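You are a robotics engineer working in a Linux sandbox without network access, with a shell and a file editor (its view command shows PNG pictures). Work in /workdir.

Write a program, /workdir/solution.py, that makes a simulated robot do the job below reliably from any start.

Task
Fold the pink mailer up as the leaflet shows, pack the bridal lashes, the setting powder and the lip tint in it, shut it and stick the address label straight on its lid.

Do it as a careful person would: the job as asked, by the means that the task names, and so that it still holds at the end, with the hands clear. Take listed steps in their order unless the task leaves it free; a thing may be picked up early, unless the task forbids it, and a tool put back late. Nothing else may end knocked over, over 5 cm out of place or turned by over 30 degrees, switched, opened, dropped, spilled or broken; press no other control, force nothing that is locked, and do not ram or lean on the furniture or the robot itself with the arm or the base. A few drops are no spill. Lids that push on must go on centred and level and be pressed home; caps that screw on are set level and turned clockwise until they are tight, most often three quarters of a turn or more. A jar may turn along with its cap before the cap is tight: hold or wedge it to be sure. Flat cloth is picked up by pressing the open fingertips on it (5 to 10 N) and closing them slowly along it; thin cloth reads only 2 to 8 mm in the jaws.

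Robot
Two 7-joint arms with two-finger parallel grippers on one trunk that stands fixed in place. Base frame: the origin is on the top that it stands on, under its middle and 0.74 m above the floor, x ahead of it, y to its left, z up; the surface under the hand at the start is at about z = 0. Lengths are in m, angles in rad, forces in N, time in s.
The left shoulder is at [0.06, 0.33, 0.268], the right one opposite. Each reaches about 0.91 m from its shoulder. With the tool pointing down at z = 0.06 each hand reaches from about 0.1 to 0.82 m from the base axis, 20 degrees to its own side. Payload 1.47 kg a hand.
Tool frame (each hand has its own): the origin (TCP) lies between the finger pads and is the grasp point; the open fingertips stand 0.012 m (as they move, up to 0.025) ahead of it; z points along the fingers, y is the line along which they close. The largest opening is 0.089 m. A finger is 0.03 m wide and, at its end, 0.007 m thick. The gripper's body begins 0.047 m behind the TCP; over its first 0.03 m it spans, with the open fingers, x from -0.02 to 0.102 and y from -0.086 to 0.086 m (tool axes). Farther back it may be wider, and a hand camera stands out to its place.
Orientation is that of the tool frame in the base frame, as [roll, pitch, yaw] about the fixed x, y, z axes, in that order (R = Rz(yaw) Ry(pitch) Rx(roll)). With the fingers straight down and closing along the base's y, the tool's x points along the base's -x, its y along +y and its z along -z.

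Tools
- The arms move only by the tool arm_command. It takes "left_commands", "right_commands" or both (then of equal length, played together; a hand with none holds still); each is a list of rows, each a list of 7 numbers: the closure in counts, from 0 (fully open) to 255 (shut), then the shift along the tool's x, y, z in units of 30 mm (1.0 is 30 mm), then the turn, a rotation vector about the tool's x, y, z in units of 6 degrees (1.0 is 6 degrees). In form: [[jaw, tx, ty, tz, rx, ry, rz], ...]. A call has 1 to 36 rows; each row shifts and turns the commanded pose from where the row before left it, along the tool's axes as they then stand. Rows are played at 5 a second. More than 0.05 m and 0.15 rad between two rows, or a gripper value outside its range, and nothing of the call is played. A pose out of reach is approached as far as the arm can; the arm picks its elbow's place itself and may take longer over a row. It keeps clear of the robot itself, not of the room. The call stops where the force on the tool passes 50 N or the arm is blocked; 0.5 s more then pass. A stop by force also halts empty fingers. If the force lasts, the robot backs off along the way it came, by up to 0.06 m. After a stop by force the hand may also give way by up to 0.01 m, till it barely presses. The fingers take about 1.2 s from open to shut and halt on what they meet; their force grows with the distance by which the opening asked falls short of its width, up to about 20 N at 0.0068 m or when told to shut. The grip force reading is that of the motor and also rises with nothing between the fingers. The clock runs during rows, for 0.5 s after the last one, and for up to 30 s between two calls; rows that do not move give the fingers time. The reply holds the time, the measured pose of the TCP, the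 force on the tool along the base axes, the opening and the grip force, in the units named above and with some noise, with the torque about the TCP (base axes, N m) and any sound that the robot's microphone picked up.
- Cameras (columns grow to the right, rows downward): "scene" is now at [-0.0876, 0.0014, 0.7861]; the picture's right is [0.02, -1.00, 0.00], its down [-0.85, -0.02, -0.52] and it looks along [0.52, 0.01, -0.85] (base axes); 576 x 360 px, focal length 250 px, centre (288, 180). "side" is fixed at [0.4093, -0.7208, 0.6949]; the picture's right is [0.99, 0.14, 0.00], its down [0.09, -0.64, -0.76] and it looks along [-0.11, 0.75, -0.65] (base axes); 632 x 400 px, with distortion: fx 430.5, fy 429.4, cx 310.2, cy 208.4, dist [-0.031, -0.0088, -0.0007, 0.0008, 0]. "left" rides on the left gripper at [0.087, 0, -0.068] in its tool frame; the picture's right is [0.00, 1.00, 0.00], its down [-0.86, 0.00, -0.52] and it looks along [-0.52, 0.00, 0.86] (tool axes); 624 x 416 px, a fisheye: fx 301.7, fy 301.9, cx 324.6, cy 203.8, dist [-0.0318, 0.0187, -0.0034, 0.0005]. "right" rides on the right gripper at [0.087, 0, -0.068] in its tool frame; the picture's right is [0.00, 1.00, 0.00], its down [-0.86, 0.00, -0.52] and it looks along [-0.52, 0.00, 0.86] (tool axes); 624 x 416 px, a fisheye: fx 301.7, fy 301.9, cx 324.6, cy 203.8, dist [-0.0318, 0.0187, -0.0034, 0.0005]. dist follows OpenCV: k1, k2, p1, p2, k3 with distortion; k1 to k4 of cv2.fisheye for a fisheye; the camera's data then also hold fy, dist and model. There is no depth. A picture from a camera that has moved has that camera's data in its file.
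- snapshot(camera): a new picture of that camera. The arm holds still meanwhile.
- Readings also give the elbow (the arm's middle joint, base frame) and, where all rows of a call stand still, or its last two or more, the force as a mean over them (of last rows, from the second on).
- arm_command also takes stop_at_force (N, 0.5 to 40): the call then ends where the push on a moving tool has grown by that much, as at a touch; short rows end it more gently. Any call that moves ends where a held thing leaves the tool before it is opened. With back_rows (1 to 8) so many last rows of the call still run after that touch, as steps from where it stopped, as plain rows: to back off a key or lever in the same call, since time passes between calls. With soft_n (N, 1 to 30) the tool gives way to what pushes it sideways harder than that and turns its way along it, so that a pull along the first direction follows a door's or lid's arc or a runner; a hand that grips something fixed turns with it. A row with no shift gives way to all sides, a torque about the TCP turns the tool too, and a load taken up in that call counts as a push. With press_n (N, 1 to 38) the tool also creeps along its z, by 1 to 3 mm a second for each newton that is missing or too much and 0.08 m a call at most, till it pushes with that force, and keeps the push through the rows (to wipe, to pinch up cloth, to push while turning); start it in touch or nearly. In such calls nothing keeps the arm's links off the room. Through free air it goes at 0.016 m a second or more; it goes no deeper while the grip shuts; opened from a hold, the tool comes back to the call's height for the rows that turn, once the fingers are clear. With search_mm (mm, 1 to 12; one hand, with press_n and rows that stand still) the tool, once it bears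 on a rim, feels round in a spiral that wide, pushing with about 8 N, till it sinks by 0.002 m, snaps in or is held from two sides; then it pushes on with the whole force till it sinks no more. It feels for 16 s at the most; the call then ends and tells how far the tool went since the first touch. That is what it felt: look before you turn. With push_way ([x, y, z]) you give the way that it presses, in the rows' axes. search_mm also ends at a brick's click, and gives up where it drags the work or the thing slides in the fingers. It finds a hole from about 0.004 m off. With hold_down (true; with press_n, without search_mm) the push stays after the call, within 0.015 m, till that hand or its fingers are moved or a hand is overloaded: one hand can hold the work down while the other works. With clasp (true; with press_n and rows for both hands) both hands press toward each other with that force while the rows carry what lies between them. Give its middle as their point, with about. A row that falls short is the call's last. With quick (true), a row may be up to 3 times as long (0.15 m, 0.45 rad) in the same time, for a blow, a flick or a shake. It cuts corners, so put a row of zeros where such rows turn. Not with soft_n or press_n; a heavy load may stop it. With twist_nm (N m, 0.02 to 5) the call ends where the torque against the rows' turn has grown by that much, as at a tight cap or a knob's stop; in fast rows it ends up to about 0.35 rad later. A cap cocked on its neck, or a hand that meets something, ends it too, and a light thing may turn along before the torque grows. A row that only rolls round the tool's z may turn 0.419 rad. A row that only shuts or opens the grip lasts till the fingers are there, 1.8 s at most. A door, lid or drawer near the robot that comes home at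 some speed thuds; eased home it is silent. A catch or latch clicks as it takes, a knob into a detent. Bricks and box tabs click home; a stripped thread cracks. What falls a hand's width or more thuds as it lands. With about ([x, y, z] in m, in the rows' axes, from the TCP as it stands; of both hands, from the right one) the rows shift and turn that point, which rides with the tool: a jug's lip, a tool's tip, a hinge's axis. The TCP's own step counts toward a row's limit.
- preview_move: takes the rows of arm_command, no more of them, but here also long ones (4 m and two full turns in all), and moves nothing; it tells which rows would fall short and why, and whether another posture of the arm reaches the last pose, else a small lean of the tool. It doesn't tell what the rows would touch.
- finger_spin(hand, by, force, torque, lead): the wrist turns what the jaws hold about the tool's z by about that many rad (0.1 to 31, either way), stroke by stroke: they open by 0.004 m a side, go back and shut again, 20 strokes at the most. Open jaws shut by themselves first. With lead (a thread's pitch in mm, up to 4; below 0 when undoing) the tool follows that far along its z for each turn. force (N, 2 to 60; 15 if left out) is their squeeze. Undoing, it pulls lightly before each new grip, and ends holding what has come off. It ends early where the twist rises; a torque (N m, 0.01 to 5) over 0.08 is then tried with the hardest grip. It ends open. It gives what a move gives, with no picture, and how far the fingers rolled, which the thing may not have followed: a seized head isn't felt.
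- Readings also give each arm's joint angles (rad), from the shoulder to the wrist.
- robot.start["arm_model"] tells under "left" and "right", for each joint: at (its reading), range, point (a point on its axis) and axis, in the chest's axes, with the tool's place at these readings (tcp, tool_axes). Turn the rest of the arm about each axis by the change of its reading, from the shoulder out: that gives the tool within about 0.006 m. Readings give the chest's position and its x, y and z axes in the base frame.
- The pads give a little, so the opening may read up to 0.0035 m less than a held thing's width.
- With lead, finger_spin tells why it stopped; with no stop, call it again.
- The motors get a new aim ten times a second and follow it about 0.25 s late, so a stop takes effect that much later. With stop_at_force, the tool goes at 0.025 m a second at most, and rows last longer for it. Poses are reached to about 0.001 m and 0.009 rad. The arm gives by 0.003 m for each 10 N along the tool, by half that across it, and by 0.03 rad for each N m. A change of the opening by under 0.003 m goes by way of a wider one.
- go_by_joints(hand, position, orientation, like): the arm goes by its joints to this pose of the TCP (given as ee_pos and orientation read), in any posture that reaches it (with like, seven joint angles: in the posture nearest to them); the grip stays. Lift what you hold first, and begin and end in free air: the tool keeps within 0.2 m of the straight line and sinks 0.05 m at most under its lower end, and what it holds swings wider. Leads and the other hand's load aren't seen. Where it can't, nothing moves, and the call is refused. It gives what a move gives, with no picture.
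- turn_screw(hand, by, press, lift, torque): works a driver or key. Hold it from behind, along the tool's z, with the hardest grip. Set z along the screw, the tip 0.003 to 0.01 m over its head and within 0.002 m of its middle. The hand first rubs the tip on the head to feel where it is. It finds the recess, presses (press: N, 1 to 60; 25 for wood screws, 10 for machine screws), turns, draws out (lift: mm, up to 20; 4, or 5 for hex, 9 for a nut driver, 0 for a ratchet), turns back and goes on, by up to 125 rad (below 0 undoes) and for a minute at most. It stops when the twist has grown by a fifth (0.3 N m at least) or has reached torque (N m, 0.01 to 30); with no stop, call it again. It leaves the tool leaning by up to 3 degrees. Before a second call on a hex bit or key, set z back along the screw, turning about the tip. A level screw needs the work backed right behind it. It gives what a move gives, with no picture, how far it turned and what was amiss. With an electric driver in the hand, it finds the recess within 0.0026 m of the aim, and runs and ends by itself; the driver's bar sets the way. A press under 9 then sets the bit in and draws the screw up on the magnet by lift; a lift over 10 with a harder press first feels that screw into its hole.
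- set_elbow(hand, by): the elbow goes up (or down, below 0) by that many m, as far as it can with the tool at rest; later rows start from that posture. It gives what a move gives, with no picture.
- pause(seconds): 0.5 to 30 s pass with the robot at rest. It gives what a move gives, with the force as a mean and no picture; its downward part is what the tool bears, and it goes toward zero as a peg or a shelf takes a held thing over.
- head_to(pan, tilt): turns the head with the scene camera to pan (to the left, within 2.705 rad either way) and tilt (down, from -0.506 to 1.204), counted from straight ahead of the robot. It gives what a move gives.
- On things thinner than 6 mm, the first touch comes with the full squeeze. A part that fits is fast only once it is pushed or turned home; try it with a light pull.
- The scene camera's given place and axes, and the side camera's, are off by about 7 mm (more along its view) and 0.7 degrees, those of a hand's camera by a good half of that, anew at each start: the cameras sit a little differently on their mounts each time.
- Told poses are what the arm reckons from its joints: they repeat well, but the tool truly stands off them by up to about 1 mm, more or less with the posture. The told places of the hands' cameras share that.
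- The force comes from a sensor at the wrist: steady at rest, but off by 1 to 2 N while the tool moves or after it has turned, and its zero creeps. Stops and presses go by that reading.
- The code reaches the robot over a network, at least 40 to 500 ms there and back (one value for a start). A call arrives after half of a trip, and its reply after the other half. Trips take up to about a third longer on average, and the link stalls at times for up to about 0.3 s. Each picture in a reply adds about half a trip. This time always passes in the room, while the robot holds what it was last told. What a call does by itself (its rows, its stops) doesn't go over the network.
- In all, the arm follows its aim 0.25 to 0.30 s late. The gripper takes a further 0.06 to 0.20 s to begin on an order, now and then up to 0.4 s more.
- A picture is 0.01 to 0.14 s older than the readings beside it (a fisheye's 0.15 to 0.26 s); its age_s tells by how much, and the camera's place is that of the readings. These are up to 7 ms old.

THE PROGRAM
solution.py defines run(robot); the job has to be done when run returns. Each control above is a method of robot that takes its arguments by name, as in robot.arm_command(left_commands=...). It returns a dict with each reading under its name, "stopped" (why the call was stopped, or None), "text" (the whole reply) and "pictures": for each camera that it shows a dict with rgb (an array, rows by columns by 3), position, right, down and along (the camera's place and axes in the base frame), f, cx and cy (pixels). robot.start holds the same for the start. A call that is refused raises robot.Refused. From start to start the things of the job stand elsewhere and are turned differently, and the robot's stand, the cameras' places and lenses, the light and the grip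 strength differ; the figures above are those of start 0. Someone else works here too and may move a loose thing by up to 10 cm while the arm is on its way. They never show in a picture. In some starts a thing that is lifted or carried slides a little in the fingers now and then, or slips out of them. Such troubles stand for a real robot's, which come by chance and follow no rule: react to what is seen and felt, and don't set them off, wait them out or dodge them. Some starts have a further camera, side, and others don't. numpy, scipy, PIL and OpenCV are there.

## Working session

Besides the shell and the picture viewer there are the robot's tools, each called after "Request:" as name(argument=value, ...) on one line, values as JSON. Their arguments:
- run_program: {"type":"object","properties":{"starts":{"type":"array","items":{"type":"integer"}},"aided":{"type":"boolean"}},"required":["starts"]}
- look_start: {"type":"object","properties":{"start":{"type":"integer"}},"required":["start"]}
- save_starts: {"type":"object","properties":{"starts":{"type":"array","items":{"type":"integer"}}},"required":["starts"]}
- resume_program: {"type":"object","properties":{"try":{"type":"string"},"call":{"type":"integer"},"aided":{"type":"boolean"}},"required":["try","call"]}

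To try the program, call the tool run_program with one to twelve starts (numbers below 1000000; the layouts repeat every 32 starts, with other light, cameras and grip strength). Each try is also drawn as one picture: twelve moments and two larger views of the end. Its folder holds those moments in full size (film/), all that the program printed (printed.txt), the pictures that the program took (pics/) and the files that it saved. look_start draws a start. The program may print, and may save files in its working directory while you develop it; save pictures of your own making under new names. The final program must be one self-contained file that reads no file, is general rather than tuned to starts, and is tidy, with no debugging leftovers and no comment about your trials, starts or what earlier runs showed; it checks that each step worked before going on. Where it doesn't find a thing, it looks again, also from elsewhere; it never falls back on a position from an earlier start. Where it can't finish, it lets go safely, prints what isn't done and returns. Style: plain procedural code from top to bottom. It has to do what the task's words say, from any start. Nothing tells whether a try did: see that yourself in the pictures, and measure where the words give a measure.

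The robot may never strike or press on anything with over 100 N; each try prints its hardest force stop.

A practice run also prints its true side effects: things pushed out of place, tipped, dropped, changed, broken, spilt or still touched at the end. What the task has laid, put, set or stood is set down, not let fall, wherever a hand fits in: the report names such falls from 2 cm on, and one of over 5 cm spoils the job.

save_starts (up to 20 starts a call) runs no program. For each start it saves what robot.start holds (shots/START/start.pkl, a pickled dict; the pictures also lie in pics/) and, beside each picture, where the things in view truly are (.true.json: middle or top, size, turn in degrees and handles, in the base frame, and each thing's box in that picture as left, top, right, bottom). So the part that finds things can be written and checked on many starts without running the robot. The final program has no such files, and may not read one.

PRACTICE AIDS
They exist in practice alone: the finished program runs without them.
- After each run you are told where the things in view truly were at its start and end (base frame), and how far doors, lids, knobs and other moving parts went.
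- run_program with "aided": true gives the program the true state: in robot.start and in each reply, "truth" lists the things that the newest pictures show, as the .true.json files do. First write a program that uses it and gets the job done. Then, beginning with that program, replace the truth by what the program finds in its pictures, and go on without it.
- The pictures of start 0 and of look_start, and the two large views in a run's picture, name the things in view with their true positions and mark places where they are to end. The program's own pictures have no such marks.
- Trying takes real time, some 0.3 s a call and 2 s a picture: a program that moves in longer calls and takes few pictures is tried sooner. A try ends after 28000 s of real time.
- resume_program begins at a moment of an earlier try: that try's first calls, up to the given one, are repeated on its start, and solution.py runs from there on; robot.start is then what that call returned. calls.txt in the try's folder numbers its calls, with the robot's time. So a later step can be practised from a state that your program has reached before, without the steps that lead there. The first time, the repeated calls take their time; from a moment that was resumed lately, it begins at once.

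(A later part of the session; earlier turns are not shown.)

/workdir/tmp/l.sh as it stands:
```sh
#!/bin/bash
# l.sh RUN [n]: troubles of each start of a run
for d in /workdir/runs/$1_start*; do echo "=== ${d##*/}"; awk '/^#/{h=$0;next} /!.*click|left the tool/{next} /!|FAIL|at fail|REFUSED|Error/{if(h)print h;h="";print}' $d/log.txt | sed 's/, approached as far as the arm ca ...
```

Request:
run_program(starts=[6,9,19,23], aided=true)

```text
start 6: the program ran to its end; ended at 290 s after 132 calls; force stops 1, the hardest at 50 N; side effects: none; picture: runs/096_start6/film.png
truly, at the start (base frame, m): pink mailer middle [0.113, 0.135, 0.002], turned -86.0 degrees; bridal lashes middle [0.197, 0.425, 0.013], turned -85.0 degrees; pink mailer inside top [0.117, 0.135, 0.003], turned -86.0 degrees; setting powder middle [0.352, 0.439, 0.013], turned -85.0 degrees; lip tint middle [0.274, 0.432, 0.014], turned -85.0 degrees; address label middle [0.073, -0.189, 0.076], turned -85.0 degrees; leaflet middle [0.557, 0.137, 0.133], turned -89.0 degrees; pink mailer tuck flap middle [0.364, 0.151, 0.002], turned to -0.0 degrees (shut 90.0, open 0.0); folded pyjama top middle [0.325, 0.722, 0.031], turned -90.0 degrees; pink mailer right lid wing middle [0.29, 0.039, 0.002], turned to 0.0 degrees (shut 90.0, open 0.0); folded pyjama top middle [0.322, 0.716, 0.01], turned -91.0 degrees; pink mailer lid middle [0.283, 0.146, 0.002], turned to -0.0 degrees (shut 90.0, open 0.0); pink mailer right back ear middle [0.205, 0.028, 0.002], turned to 0.0 degrees (shut 90.0, open 0.0); shorts middle [0.608, -0.231, 0.028], its own corners (two of the hem, then the upper outer ends) [[0.533, -0.239, 0.001], [0.623, -0.138, 0.002], [0.573, -0.181, 0.023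], [0.707, -0.192, 0.001]], the middle of its top edge [0.669, -0.177, 0.017], 20% lying open; pink mailer back wall middle [0.199, 0.14, 0.002], turned to -0.0 degrees (shut 90.0, open 0.0); pink mailer left lid wing middle [0.275, 0.253, 0.002], turned to 0.0 degrees (shut 90.0, open 0.0)
truly, at the end (base frame, m): pink mailer middle [0.211, 0.071, 0.002], turned -58.0 degrees; bridal lashes middle [0.197, 0.425, 0.013], turned -85.0 degrees; pink mailer inside top [0.215, 0.073, 0.003], turned -58.0 degrees; setting powder middle [0.352, 0.439, 0.013], turned -85.0 degrees; lip tint middle [0.274, 0.432, 0.014], turned -85.0 degrees; address label middle [0.073, -0.189, 0.076], turned -85.0 degrees; pink mailer left lid wing middle [0.273, 0.235, 0.081], turned to 0.1 degrees (shut 90.0, open 0.0); pink mailer tuck flap middle [0.381, 0.176, 0.136], turned to -0.9 degrees (shut 90.0, open 0.0); pink mailer lid middle [0.33, 0.144, 0.082], turned to -0.7 degrees (shut 90.0, open 0.0); label feeder middle [0.133, -0.183, 0.038], turned -85.0 degrees; pink mailer left back ear middle [0.217, 0.207, 0.024], turned to 0.1 degrees (shut 90.0, open 0.0); pink mailer right inner wall middle [0.317, -0.102, 0.002], turned to 0.1 degrees (shut 90.0, open 0.0); pink mailer right wall top middle [0.298, -0.07, 0.002], turned to 0.1 degrees (shut 90.0, open 0.0); order tray middle [0.276, 0.432, 0.006], turned -85.0 degrees; pink mailer right front ear middle [0.198, -0.069, 0.004], turned to 1.1 degrees (shut 90.0, open 0.0); pink mailer right outer wall middle [0.278, -0.038, 0.002], turned to 0.0 degrees (shut 90.0, open 0.0)
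truly, parts that move: pink mailer tuck flap turns from 90 (shut) to 0 (open) degrees: -0 at the start, -26.4 to 113 on the way, -0.9 at the end; pink mailer right lid wing turns from 90 (shut) to 0 (open) degrees: 0 at the start, 0 to 0.7 on the way, 0.7 at the end; pink mailer lid turns from 90 (shut) to 0 (open) degrees: -0 at the start, -0.7 to 8.7 on the way, -0.7 at the end; pink mailer right back ear turns from 90 (shut) to 0 (open) degrees: 0 at the start, 0 to 1.3 on the way, 0.9 at the end; pink mailer back wall turns from 90 (shut) to 0 (open) degrees: -0 at the start, -0.1 to 95.9 on the way, 42.8 at the end; pink mailer left lid wing turns from 90 (shut) to 0 (open) degrees: 0 at the start, 0 to 0.1 on the way, 0.1 at the end; pink mailer left back ear turns from 90 (shut) to 0 (open) degrees: 0 at the start, 0 to 0.1 on the way, 0.1 at the end; pink mailer left inner wall turns from 90 (shut) to 0 (open) degrees: -0 at the start, -0 to -0 on the way, -0 at the end
Trying to crease the back wall: a hand was stopped on its way.
Trying to raise the front wall: an arm could not get to its place.
Trying to raise the front wall: an arm could not get to its place.
Trying to raise the front wall: an arm could not get to its place.
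Not done: raise the front wall, raise the back wall, lock one side, lock the other side, pack the setting powder, pack the bridal lashes, pack the lip tint, fold one wing, fold the other wing, bend the tuck flap, shut the lid, make room for the label, take the label, lay the label on, press the label down.

start 9: the program ran to its end; ended at 522 s after 252 calls; force stops 0; side effects: none; picture: runs/096_start9/film.png
truly, at the start (base frame, m): pink mailer middle [0.108, -0.166, 0.002], turned -79.0 degrees; bridal lashes middle [0.029, 0.188, 0.013], turned -90.0 degrees; pink mailer inside top [0.112, -0.165, 0.003], turned -79.0 degrees; setting powder middle [0.185, 0.188, 0.013], turned -90.0 degrees; lip tint middle [0.107, 0.188, 0.014], turned -90.0 degrees; address label middle [0.022, -0.465, 0.076], turned -110.0 degrees; leaflet middle [0.572, -0.113, 0.133], turned -100.0 degrees; pink mailer tuck flap middle [0.355, -0.118, 0.002], turned to -0.0 degrees (shut 90.0, open 0.0); pink mailer lid middle [0.276, -0.134, 0.002], turned to -0.0 degrees (shut 90.0, open 0.0); pink mailer left lid wing middle [0.255, -0.028, 0.002], turned to 0.0 degrees (shut 90.0, open 0.0); pink mailer right lid wing middle [0.296, -0.239, 0.002], turned to 0.0 degrees (shut 90.0, open 0.0); shorts middle [0.608, -0.531, 0.028], its own corners (two of the hem, then the upper outer ends) [[0.533, -0.538, 0.001], [0.624, -0.438, 0.002], [0.573, -0.481, 0.023], [0.708, -0.492, 0.001]], the middle of its top edge [0.669, -0.477, 0.017], 20% lying open; folded shorts middle [0.34, -0.748, 0.024], turned 0.0 degrees; pyjama top middle [0.629, 0.206, 0.035], its own corners (two of the hem, then the upper outer ends) [[0.653, 0.147, 0.001], [0.606, 0.197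, 0.001], [0.639, 0.312, 0.001], [0.668, 0.231, 0.001]], the middle of its top edge [0.65, 0.222, 0.077], 17% lying open; folded shorts middle [0.34, -0.755, 0.008], turned 0.0 degrees; pink mailer back wall middle [0.193, -0.15, 0.002], turned to -0.0 degrees (shut 90.0, open 0.0)
truly, at the end (base frame, m): pink mailer middle [0.274, -0.07, 0.002], turned -113.0 degrees; bridal lashes middle [0.029, 0.188, 0.013], turned -90.0 degrees; pink mailer inside top [0.278, -0.071, 0.003], turned -113.0 degrees; setting powder middle [0.185, 0.188, 0.013], turned -90.0 degrees; lip tint middle [0.107, 0.188, 0.014], turned -90.0 degrees; address label middle [0.022, -0.465, 0.076], turned -110.0 degrees; pink mailer right lid wing middle [0.311, -0.202, 0.112], turned to 0.9 degrees (shut 90.0, open 0.0); pink mailer tuck flap middle [0.391, -0.12, 0.182], turned to 5.7 degrees (shut 90.0, open 0.0); pink mailer left wall top middle [0.328, 0.056, 0.058], turned to 46.1 degrees (shut 90.0, open 0.0); pink mailer left inner wall middle [0.315, 0.027, 0.075], turned to 59.5 degrees (shut 90.0, open 0.0); pink mailer right wall top middle [0.239, -0.153, 0.071], turned to 89.8 degrees (shut 90.0, open 0.0); pink mailer left lid wing middle [0.395, -0.005, 0.112], turned to -0.2 degrees (shut 90.0, open 0.0); pink mailer right back ear middle [0.269, -0.166, 0.037], turned to 89.5 degrees (shut 90.0, open 0.0); pink mailer lid middle [0.353, -0.104, 0.112], turned to -26.0 degrees (shut 90.0, open 0.0); pink mailer left front ear middle [0.283, 0.024, 0.035], turned to 89.3 degrees (shut 90.0, open 0.0); pink mailer left outer wall middle [0.319, 0.036, 0.028], turned to 50.5 degrees (shut 90.0, open 0.0)
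truly, parts that move: pink mailer tuck flap turns from 90 (shut) to 0 (open) degrees: -0 at the start, -26.3 to 114.4 on the way, 5.7 at the end; pink mailer lid turns from 90 (shut) to 0 (open) degrees: -0 at the start, -62 to 9.1 on the way, -26 at the end; pink mailer left lid wing turns from 90 (shut) to 0 (open) degrees: 0 at the start, -0.3 to 0.7 on the way, -0.2 at the end; pink mailer right lid wing turns from 90 (shut) to 0 (open) degrees: 0 at the start, 0 to 1.1 on the way, 0.9 at the end; pink mailer back wall turns from 90 (shut) to 0 (open) degrees: -0 at the start, -0.1 to 154.4 on the way, 83.4 at the end; pink mailer right back ear turns from 90 (shut) to 0 (open) degrees: 0 at the start, -27.8 to 167.1 on the way, 89.5 at the end; pink mailer right inner wall turns from 90 (shut) to 0 (open) degrees: -0 at the start, -0.4 to 102 on the way, 89.6 at the end; pink mailer right wall top turns from 90 (shut) to 0 (open) degrees: -0 at the start, -0.3 to 89.9 on the way, 89.8 at the end
Trying to lock the other side: a hand was stopped on its way.
Trying to lock the other side: the mailer does not look as it should.
Trying to lock the other side: the mailer does not look as it should.
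Not done: lock the other side, pack the setting powder, pack the bridal lashes, pack the lip tint, fold one wing, fold the other wing, bend the tuck flap, shut the lid, make room for the label, take the label, lay the label on, press the label down.

start 19: the program ran to its end; ended at 1099 s after 486 calls; force stops 0; side effects: none; picture: runs/096_start19/film.png
truly, at the start (base frame, m): pink mailer middle [0.111, 0.164, 0.002], turned -65.0 degrees; bridal lashes middle [0.013, 0.537, 0.013], turned -88.0 degrees; pink mailer inside top [0.115, 0.166, 0.003], turned -65.0 degrees; setting powder middle [0.169, 0.544, 0.013], turned -88.0 degrees; lip tint middle [0.091, 0.541, 0.014], turned -88.0 degrees; address label middle [0.039, -0.121, 0.076], turned -87.0 degrees; leaflet middle [0.537, 0.228, 0.133], turned -88.0 degrees; order tray middle [0.093, 0.541, 0.006], turned -88.0 degrees; pink mailer right lid wing middle [0.31, 0.14, 0.002], turned to 0.0 degrees (shut 90.0, open 0.0); pink mailer right back ear middle [0.236, 0.099, 0.002], turned to 0.0 degrees (shut 90.0, open 0.0); folded pyjama top middle [0.324, 0.772, 0.031], turned -90.0 degrees; folded pyjama top middle [0.321, 0.766, 0.01], turned -91.0 degrees; pink mailer right inner wall middle [0.198, -0.019, 0.002], turned to -0.0 degrees (shut 90.0, open 0.0); pink mailer right wall top middle [0.182, 0.014, 0.002], turned to -0.0 degrees (shut 90.0, open 0.0); pink mailer lid middle [0.265, 0.237, 0.002], turned to -0.0 degrees (shut 90.0, open 0.0); pink mailer tuck flap middle [0.338, 0.272, 0.002], turned to -0.0 degrees (shut 90.0, open 0.0)
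truly, at the end (base frame, m): pink mailer middle [0.269, 0.062, 0.002], turned 41.0 degrees; bridal lashes middle [0.263, 0.067, 0.029], turned -139.0 degrees; lip tint middle [0.264, 0.067, 0.047], turned -139.0 degrees; address label middle [0.264, 0.062, 0.07], turned 41.0 degrees; pink mailer right wall top middle [0.337, 0.121, 0.071], turned to 81.4 degrees (shut 90.0, open 0.0); pink mailer left wall top middle [0.201, 0.002, 0.071], turned to 81.6 degrees (shut 90.0, open 0.0); label feeder middle [0.1, -0.118, 0.038], turned -87.0 degrees; pink mailer right lid wing middle [0.325, 0.115, 0.043], turned to 101.9 degrees (shut 90.0, open 0.0); pink mailer right outer wall middle [0.339, 0.124, 0.036], turned to 89.7 degrees (shut 90.0, open 0.0); pink mailer left outer wall middle [0.199, 0.0, 0.036], turned to 89.7 degrees (shut 90.0, open 0.0); pink mailer right inner wall middle [0.334, 0.119, 0.038], turned to 97.9 degrees (shut 90.0, open 0.0); pink mailer left inner wall middle [0.204, 0.005, 0.038], turned to 97.8 degrees (shut 90.0, open 0.0); pink mailer left lid wing middle [0.209, 0.014, 0.043], turned to 101.9 degrees (shut 90.0, open 0.0); pink mailer front wall middle [0.303, 0.023, 0.036], turned to 89.9 degrees (shut 90.0, open 0.0); pink mailer back wall middle [0.235, 0.101, 0.036], turned to 90.1 degrees (shut 90.0, open 0.0); pink mailer tuck flap middle [0.301, 0.026, 0.035], turned to 87.0 degrees (shut 90.0, open 0.0)
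truly, parts that move: pink mailer right lid wing turns from 90 (shut) to 0 (open) degrees: 0 at the start, -0.6 to 172 on the way, 101.9 at the end; pink mailer right back ear turns from 90 (shut) to 0 (open) degrees: 0 at the start, -55.4 to 166 on the way, 89.5 at the end; pink mailer right inner wall turns from 90 (shut) to 0 (open) degrees: -0 at the start, -0 to 107.4 on the way, 97.9 at the end; pink mailer right wall top turns from 90 (shut) to 0 (open) degrees: -0 at the start, -0 to 88.5 on the way, 81.4 at the end; pink mailer lid turns from 90 (shut) to 0 (open) degrees: -0 at the start, -75.2 to 92.6 on the way, 92.5 at the end; pink mailer tuck flap turns from 90 (shut) to 0 (open) degrees: -0 at the start, -26.2 to 114.6 on the way, 87 at the end; pink mailer left lid wing turns from 90 (shut) to 0 (open) degrees: 0 at the start, 0 to 172 on the way, 101.9 at the end; pink mailer left back ear turns from 90 (shut) to 0 (open) degrees: 0 at the start, -29.7 to 163.6 on the way, 89.5 at the end
Trying to fold one wing: the wing was not caught.
The mailer is folded, packed, shut and labelled.

start 23: the program ran to its end; ended at 964 s after 484 calls; force stops 2, the hardest at 50 N; side effects: none; picture: runs/096_start23/film.png
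truly, at the start (base frame, m): pink mailer middle [0.122, -0.159, 0.002], turned -108.0 degrees; bridal lashes middle [0.025, 0.19, 0.013], turned -90.0 degrees; pink mailer inside top [0.126, -0.16, 0.003], turned -108.0 degrees; setting powder middle [0.181, 0.19, 0.013], turned -90.0 degrees; lip tint middle [0.103, 0.19, 0.014], turned -90.0 degrees; address label middle [0.057, -0.494, 0.076], turned -82.0 degrees; leaflet middle [0.528, -0.112, 0.133], turned -81.0 degrees; pink mailer left lid wing middle [0.316, -0.109, 0.002], turned to 0.0 degrees (shut 90.0, open 0.0); pink mailer left back ear middle [0.237, -0.078, 0.002], turned to 0.0 degrees (shut 90.0, open 0.0); pink mailer tuck flap middle [0.361, -0.236, 0.002], turned to -0.0 degrees (shut 90.0, open 0.0); pink mailer lid middle [0.284, -0.211, 0.002], turned to -0.0 degrees (shut 90.0, open 0.0); label feeder middle [0.117, -0.486, 0.038], turned -82.0 degrees; pink mailer left inner wall middle [0.184, 0.034, 0.002], turned to -0.0 degrees (shut 90.0, open 0.0); pink mailer left wall top middle [0.173, -0.001, 0.002], turned to -0.0 degrees (shut 90.0, open 0.0); pink mailer left outer wall middle [0.161, -0.037, 0.002], turned to -0.0 degrees (shut 90.0, open 0.0); pink mailer back wall middle [0.204, -0.185, 0.002], turned to -0.0 degrees (shut 90.0, open 0.0)
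truly, at the end (base frame, m): pink mailer middle [0.225, -0.008, 0.002], turned 38.0 degrees; address label middle [0.218, -0.008, 0.07], turned 37.0 degrees; pink mailer right wall top middle [0.296, 0.048, 0.071], turned to 84.7 degrees (shut 90.0, open 0.0); pink mailer right lid wing middle [0.282, 0.044, 0.044], turned to 102.0 degrees (shut 90.0, open 0.0); pink mailer left wall top middle [0.154, -0.063, 0.071], turned to 84.4 degrees (shut 90.0, open 0.0); folded pyjama top middle [0.325, 0.422, 0.031], turned -90.0 degrees; pink mailer right outer wall middle [0.299, 0.05, 0.036], turned to 89.6 degrees (shut 90.0, open 0.0); pink mailer right inner wall middle [0.293, 0.045, 0.038], turned to 94.7 degrees (shut 90.0, open 0.0); pink mailer front wall middle [0.257, -0.049, 0.036], turned to 89.7 degrees (shut 90.0, open 0.0); folded pyjama top middle [0.321, 0.416, 0.01], turned -91.0 degrees; order tray middle [0.104, 0.191, 0.006], turned -90.0 degrees; pink mailer tuck flap middle [0.254, -0.045, 0.035], turned to 84.9 degrees (shut 90.0, open 0.0); pink mailer back wall middle [0.193, 0.034, 0.036], turned to 88.1 degrees (shut 90.0, open 0.0); pink mailer lid middle [0.223, -0.005, 0.068], turned to 94.4 degrees (shut 90.0, open 0.0); pink mailer left inner wall middle [0.157, -0.061, 0.038], turned to 95.0 degrees (shut 90.0, open 0.0); pink mailer left outer wall middle [0.151, -0.066, 0.036], turned to 89.6 degrees (shut 90.0, open 0.0)
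truly, parts that move: pink mailer left lid wing turns from 90 (shut) to 0 (open) degrees: 0 at the start, -0.4 to 172 on the way, 102.7 at the end; pink mailer left back ear turns from 90 (shut) to 0 (open) degrees: 0 at the start, -52.1 to 165.7 on the way, 89.7 at the end; pink mailer tuck flap turns from 90 (shut) to 0 (open) degrees: -0 at the start, -26.1 to 114.6 on the way, 84.9 at the end; pink mailer lid turns from 90 (shut) to 0 (open) degrees: -0 at the start, -67.3 to 94.4 on the way, 94.4 at the end; pink mailer left inner wall turns from 90 (shut) to 0 (open) degrees: -0 at the start, -0 to 108 on the way, 95 at the end; pink mailer left wall top turns from 90 (shut) to 0 (open) degrees: -0 at the start, -0 to 90.4 on the way, 84.4 at the end; pink mailer left outer wall turns from 90 (shut) to 0 (open) degrees: -0 at the start, -0 to 90.4 on the way, 89.6 at the end; pink mailer back wall turns from 90 (shut) to 0 (open) degrees: -0 at the start, -0.1 to 154.3 on the way, 88.1 at the end
Trying to lock the other side: a hand was stopped on its way.
Trying to make room for the label: an arm could not get to its place.
The mailer is folded, packed, shut and labelled.
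```

```bash
cd /workdir; tmp/l.sh 096 9; grep -h elbow runs/096*/log.txt | head
```

```text
=== 096_start19
# find the things t0.0
   ! t28 right hand out of reach travel:282 look_from:590
# raise the back wall t281.2
   ! t288 left hand out of reach travel:282 grip_front:767
# lock the other side t499.3
   ! t527 right hand out of reach travel:282 fold_ears:981
   ! t555 right hand out of reach travel:282 park:572
   ! t578 right hand out of reach travel:282 roll_side:1024
# pack the setting powder t611.3
The mailer is folded, packed, shut and labelled.
=== 096_start23
# find the things t0.0
   ! t11 right hand out of reach travel:282 look_from:590
   ! t26 left hand out of reach travel:282 look_from:590
# raise the back wall t253.4
   ! t258 right hand out of reach travel:282 grip_front:767
   ! t304 right hand out of reach travel:282 push_back:942
   ! t340 right hand out of reach travel:282 park:572
# lock one side t341.0
   ! t410 right hand out of reach travel:282 right_back_wall:996
The mailer is folded, packed, shut and labelled.
=== 096_start6
# find the things t0.0
   ! t24 right hand out of reach travel:282 look_from:590
# crease the back wall t25.2
   ! t152 stopped in row 6 (right hand): force 50 N lift_lid:863 
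  FAIL a hand was stopped on its way lift_lid:863 
  at fail t152 L(-21,17,287)F(1,2,0)o0.0 R(53,-67,6)F(0,0,0)o0.0 fw=4/0 bw=43/0 d=-1,0.5,0.6
# raise the front wall t170.2
   ! t189 left hand out of reach (row 36: the arm would meet the robot's body; short by 0.041 m and 0.052 rad) travel:277 raise_flap:792
  FAIL an arm could not get to its place travel:279 raise_flap:792
=== 096_start9
# find the things t0.0
   ! t24 left hand out of reach travel:282 look_from:590
# crease the back wall t24.7
   ! t180 right hand out of reach travel:282 park:572
# lock the other side t430.3
   ! t494 left hand out of reach (row 1: the arm would meet the other arm; short by 0.004 m and 0.14 rad) roll_side:1034 make_side:1053
  FAIL a hand was stopped on its way roll_side:1034 make_side:1053
  at fail t494 L(-90,-3,23)F(1,0,0)o16.3 R(-2,-53,39)F(0,-1,-1)o2.8 fw=90/90 low=90/0 lwt=71/0 liw=103/0 d=-1.4,-1.5,0.3
   ! t495 left hand out of reach (row 1: the arm would meet the other arm; short by 0.002 m and 0.07 rad) withdraw:1334 
  elbow t28 right -12,-37,44,135,26,76,104 -> 11,-29,27,136,14,71,115
  elbow t288 left 15,-62,50,171,51,65,123 -> 41,-47,22,174,24,49,143
  elbow t527 right 138,-36,-119,138,21,25,69 -> 169,-21,-148,135,53,37,47
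  elbow t555 right 129,-44,-59,127,143,-81,-5 -> 72,-13,-32,123,173,-68,-46
  elbow t578 right 80,-69,-56,167,-47,58,-104 -> 46,-47,-18,170,3,43,-141
  elbow t625 left -34,-62,-27,166,-27,68,24 -> -55,-57,-7,167,-7,62,6
  elbow t670 left -65,-77,-30,169,-33,80,31 -> -92,-69,-8,171,-9,69,8
  elbow t710 left -36,-80,-35,168,-39,84,38 -> -66,-67,-12,170,-14,69,12
  elbow t1048 right 100,-84,-41,166,-39,86,-4 -> 62,-65,-12,169,-6,70,-37
  elbow t11 right -25,-52,-26,153,-19,67,-12 -> -39,-48,-15,154,-7,65,-23
```

```bash
cd /workdir; ls; wc -l dev/*.py; cat dev/core.py
```

```text
__pycache__
dev
dev_091
old
pics
runs
shots
solution.py
start0
tmp
   26 dev/arm.py
  315 dev/core.py
  102 dev/dbg.py
  130 dev/dry.py
  327 dev/fold.py
   61 dev/main.py
   18 dev/mk.py
   13 dev/off.py
  166 dev/room.py
  247 dev/see.py
  269 dev/shut.py
   46 dev/vis.py
 1720 total
import re
from collections import defaultdict
from contextlib import suppress

import cv2
import numpy as np
from scipy import ndimage
from scipy.spatial.transform import Rotation

HANDS = ('left', 'right')
SIDES = (1, -1)
LEFTWARD = {'left': 1, 'right': -1}
SHOULDER = {'left': np.array([60.0, 330.0, 268.0]), 'right': np.array([60.0, -330.0, 268.0])}
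FINGERS_DOWN = np.diag([1.0, -1.0, -1.0])
UP = np.array([0.0, 0.0, 1.0])
OPEN = 88.8
TIP = (0, 0, 25)
ROOM_CORNER = np.array([-500, -800, 0])
FRONT_CREASE, BACK_CREASE = np.array([0, -51.5, 1.5]), np.array([0, 51.5, 1.5])
HAND_BALLS = np.array([(0, 0, 8, 20), (0, 30, -35, 25), (0, -30, -35, 25), (0, 0, -75, 52), (-35, 0, -100, 30), (89, 0, -80, 28),
                       (0, 0, -160, 45), (0, 0, -240, 55)], float)
POWDER, LASHES, TINT, LABEL = 'setting powder', 'bridal lashes', 'lip tint', 'address label'
SIZE = {POWDER: (56, 56, 17), LASHES: (100, 50, 17), TINT: (105, 24, 19), LABEL: (89, 44, 0)}
TOP = {POWDER: 21, LASHES: 21, TINT: 23, LABEL: 76}

S = {'aim': {}, 'gap': {}, 'table': {}, 'things': {}, 'room': np.full((1, 1, 1), 99.0), 'packed': [], 'clicked': False,
     'carrier': None, 'load': None, 'labeller': None, 'retreat': None, 'reviewed': None}
M = defaultdict(float)


class Failed(Exception):
    pass


def expect(condition, trouble):
    if not condition:
        raise Failed(trouble)


# ---------------------------------------------------------------- geometry

def turn(axis, degrees):
    if isinstance(axis, str):
        axis = np.eye(3)['xyz'.index(axis)]
    return cv2.Rodrigues(np.radians(degrees) * np.array(axis, float))[0]


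def heading(degrees):
    return np.array([np.cos(np.radians(degrees)), np.sin(np.radians(degrees)), 0.0])


def bearing(vector):
    return np.degrees(np.arctan2(vector[..., 1], vector[..., 0]))


def wrap(degrees, period=360):
    return (degrees + period / 2) % period - period / 2


def mailer_place():
    return np.array([M['x'], M['y'], M['yaw']])


def mailer_axes():
    return turn('z', M['yaw'])


def to_base(points):
    return np.asarray(points, float) @ mailer_axes().T + (M['x'], M['y'], 0)


def to_mailer(points):
    return (np.asarray(points, float) - (M['x'], M['y'], 0)) @ mailer_axes()


def squared(yaw):
    """The nearest yaw at which the mailer lies square across the robot's front."""
    return yaw - wrap(yaw - 90, 180)


def hand_on(side):
    """The hand on the mailer's right (+1) or left (-1)."""
    return 'left' if side * heading(M['yaw'])[1] > 0 else 'right'


def side_of(hand):
    return 1 if hand_on(1) == hand else -1


def partner(hand):
    return HANDS[hand == 'left']


def nearer_hand(name):
    return HANDS[int(S['things'][name][0][1] < 0)]


def tool(azimuth, pitch=0, roll=0):
    """Tool axes with the camera toward the azimuth; pitch swings the fingers that way, roll to its left."""
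    return turn('z', azimuth) @ FINGERS_DOWN @ turn('y', pitch) @ turn('x', roll)


def at(point, axes, spot=TIP):
    """The pose that puts a spot of the tool on a point of the mailer's frame."""
    axes = mailer_axes() @ axes
    return to_base(point) - axes @ np.array(spot, float), axes


def swung(where, pivot, axis, degrees):
    """A pose turned about an axis of the mailer's frame."""
    rotation = mailer_axes() @ turn(axis, degrees) @ mailer_axes().T
    return to_base(pivot) + rotation @ (where[0] - to_base(pivot)), rotation @ where[1]


def ahead(gap):
    """How far the fingertips stand ahead of the TCP at an opening."""
    return np.sqrt(55 ** 2 - (gap / 2 - 9) ** 2) - 29.3


# ---------------------------------------------------------------- motion

def note(reply):
    S['reply'] = reply
    S['clicked'] |= 'click' in reply.get('text', '')
    return reply


def pose(hand):
    reply = S['reply']
    return 1000 * np.array(reply[hand + '_ee_pos']), Rotation.from_euler('xyz', reply[hand + '_orientation']).as_matrix()


def force(hand):
    return np.array(S['reply'].get(hand + '_mean force', S['reply'][hand + '_force']))


def opening(hand):
    return 1000 * S['reply'][hand + '_opening']


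def wait(seconds):
    note(S['robot'].pause(seconds=seconds))


def line(start, end, step=45.0, swing=0.14):
    shift = end[0] - start[0]
    spin = Rotation.from_matrix(start[1].T @ end[1]).as_rotvec()
    count = max(1, int(np.ceil(max(np.linalg.norm(shift) / step, np.linalg.norm(spin) / swing) - 1e-6)))
    return [(start[0] + shift * k / count, start[1] @ Rotation.from_rotvec(spin * k / count).as_matrix(), *end[2:])
            for k in range(1, count + 1)]


def play(ways, step=45.0, **options):
    """Moves the hands through their waypoints (position, axes[, opening]). Tells whether they got through."""
    paths, S['retreat'] = {}, None
    for hand, way in ways.items():
        paths[hand], gap = [], S['gap'][hand]
        for start, end in zip([S['aim'][hand]] + way, way):
            gap = end[2] if len(end) > 2 else gap
            paths[hand] += line(start, (*end[:2], gap), step)
    first, length = 0, max(len(path) for path in paths.values())
    while first < length:
        commands = {}
        for hand, path in paths.items():
            rows = commands[hand + '_commands'] = []
            for k in range(first, min(length, first + 36)):
                position, axes, S['gap'][hand] = path[min(k, len(path) - 1)]
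                before, frame = S['aim'][hand]
                rows.append([float(np.clip(255 * (1 - S['gap'][hand] / OPEN), 0, 255))]
                            + (frame.T @ (position - before) / 30).tolist()
                            + (Rotation.from_matrix(frame.T @ axes).as_rotvec(degrees=True) / 6).tolist())
                S['aim'][hand] = (position, axes)
        reply = note(S['robot'].arm_command(**commands, **options))
        cut = re.search(r'(?:stopped|out of reach).*?row (\d+)', reply['text'])
        first += int(cut.group(1)) if cut else 36
        if cut or reply['stopped']:
            settle(*HANDS if reply['stopped'] else paths)
            if 'left the tool' not in reply['text']:
                S['retreat'] = {hand: path[:first][::-1] for hand, path in paths.items()}
                return False
        elif 'press_n' in options:
            for hand in paths:
                S['aim'][hand] = shifted(pose(hand), -force(hand) / [2, 2, 3])
    return True


def move(ways, **options):
    expect(play(ways, **options), 'a hand was stopped on its way')


def shifted(where, by):
    return where[0] + np.array(by, float), where[1]


def nudge(hand, by, **options):
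    return play({hand: [shifted(S['aim'][hand], by)]}, **options)


def settle(*hands):
    """Takes the measured pose of hands in free air as their aim."""
    for hand in hands:
        S['aim'][hand] = pose(hand)


def wrist(where):
    return where[0] - 247 * where[1][:, 2]


def twist_and_lean(hand, where):
    """Splits an attitude into a turn about the vertical, within the wrist's range, and a lean."""
    along = where[1][:, 2]
    axis = np.cross(-UP, along)
    lean = axis / (np.linalg.norm(axis) + 1e-12) * np.arccos(np.clip(-along[2], -1, 1))
    ways = [where[0] - SHOULDER[hand], wrist(where) - SHOULDER[hand], Rotation.from_rotvec(-lean).apply(where[1][:, 0])]
    return np.unwrap(bearing(np.array(ways)) + (0, 17 * LEFTWARD[hand], 0), period=360)[-1], lean


def balls(where):
    return where[0] + HAND_BALLS[:, :3] @ where[1].T


def clearance(points):
    return ndimage.map_coordinates(S['room'], np.moveaxis(points - ROOM_CORNER, -1, 0) / 10, order=1, mode='nearest')


def spare_reach(hand, wrists):
    distance = np.linalg.norm(wrists - SHOULDER[hand], axis=-1)
    apart = np.linalg.norm((wrists - SHOULDER[partner(hand)])[..., :2], axis=-1)
    return np.minimum.reduce([distance - 222, 655 - distance, apart - 240])


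def spare(hand, where):
    return min(spare_reach(hand, wrist(where)), *clearance(balls(where)) - HAND_BALLS[:, 3])


def clear_of(other, where):
    """The pose, shifted level as far as it takes to keep clear of the other hand."""
    away = (balls(where) - balls(other)).mean(0) * [1, 1, 0]
    for shift in range(0, 150, 5):
        moved = shifted(where, shift * away / np.linalg.norm(away))
        if (np.linalg.norm(balls(moved)[:, None] - balls(other), axis=2) - HAND_BALLS[:, 3] - HAND_BALLS[:, 3:]).min() > 25:
            break
    return moved


def route(hand, goal, height, other=None):
    """Waypoints up to a height that clears the mailer, across round the arm's own base, and down to the goal."""
    start, foot = S['aim'][hand], SHOULDER[hand] * [1, 1, 0]
    ends = [np.hstack([where[0] - foot, bearing(where[0] - foot), *twist_and_lean(hand, where)]) for where in (start, goal)]
    wound = ends[0][3] + LEFTWARD[hand] * np.clip(np.degrees(S['reply'][hand + '_joint angles'][6]), -90, 90)
    ends[0][4] = wound + wrap(ends[0][4] - wound)
    change, nearest = ends[1] - ends[0], min(225, *(np.hypot(*end[:2]) for end in ends))
    count = max(np.linalg.norm(change[:3]) / 42, abs(change[3]) / 10, np.linalg.norm([np.radians(change[4]), *change[5:]]) / 0.13)
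    card = to_base(np.vstack([outline[1] for outline in folded(M).values()]))
    across = []
    for x, y, z, way, twist, *lean in np.linspace(*ends, 2 + int(count)):
        where = foot + max(np.hypot(x, y), nearest) * heading(way) + z * UP, Rotation.from_rotvec(lean).as_matrix() @ tool(twist)
        for centre, radius in zip(balls(where), HAND_BALLS[:, 3] + 10):
            under = card[np.linalg.norm((card - centre)[:, :2], axis=1) < radius, 2]
            height = max(height, under.max(initial=0) + radius + z - centre[2])
        across.append(where)
    across = [(np.maximum(position, (-np.inf, -np.inf, height)), axes) for position, axes in across]
    for k, where in enumerate(across[1:-1], 1):
        out = heading(bearing(where[0] - foot))
        where = shifted(where, out * max(range(-120, 81, 10), key=lambda by: min(spare(hand, shifted(where, by * out)), 15) - abs(by) / 8))
        across[k] = clear_of(other, where) if other else where
    return across[:1] + [(*where, *goal[2:]) for where in across[1:]] + [goal]


def elbow_swing(hand):
    """How far the elbow stands off the upright plane through shoulder and wrist."""
    return abs((1000 * np.array(S['reply'][hand + '_elbow']) - SHOULDER[hand]) @ heading(bearing(wrist(pose(hand)) - SHOULDER[hand]) + 90))


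def travel(goals, height=130):
    idle = [S['aim'][hand] for hand in HANDS if hand not in goals]
    done = play({hand: route(hand, goal, height, *idle) for hand, goal in goals.items()})
    settle(*goals)
    expect(done, 'an arm could not get to its place')
    for hand in goals:
        if elbow_swing(hand) > 130:
            note(S['robot'].set_elbow(hand=hand, by=0.15))


def straighten(hand):
    """Untwists an arm whose upper link has wound round on the way."""
    joints = S['reply'][hand + '_joint angles']
    if abs(joints[2]) > 0.6 or elbow_swing(hand) > 80:
        position, axes = pose(hand)
        radial = np.radians(bearing(wrist((position, axes)) - SHOULDER[hand]))
        twist, mirror = radial - np.radians(twist_and_lean(hand, (position, axes))[0]), -LEFTWARD[hand]
        like = [mirror * radial, joints[1] * np.cos(joints[2]), 0, joints[3], 0, joints[5], mirror * twist]
        note(S['robot'].go_by_joints(hand=hand, position=(position / 1000).tolist(), like=like,
                                     orientation=Rotation.from_matrix(axes).as_euler('xyz').tolist()))
        settle(hand)


def hold(hand, against=(0, 0, 0), push=30):
    """Presses the card down under the fingertips, by stages, leaning against the push to come."""
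    wanted, stiffness = force(hand) + mailer_axes() @ against + push * UP, 3
    for _ in range(16):
        excess = force(hand) - wanted
        if abs(excess).max() < 3.5:
            break
        step = np.clip(excess / (4, 4, stiffness), -2.5, 2.5)
        move({hand: [shifted(S['aim'][hand], step)] * 3})
        if step[2] < -2:
            stiffness = max(stiffness, (wanted + excess - force(hand))[2] / step[2])
    expect(excess[2] > -push / 2, 'the fingers found nothing to press on')


def let_up(hand, by=20):
    play({hand: [shifted(pose(hand), UP * by)]})
    settle(hand)
```

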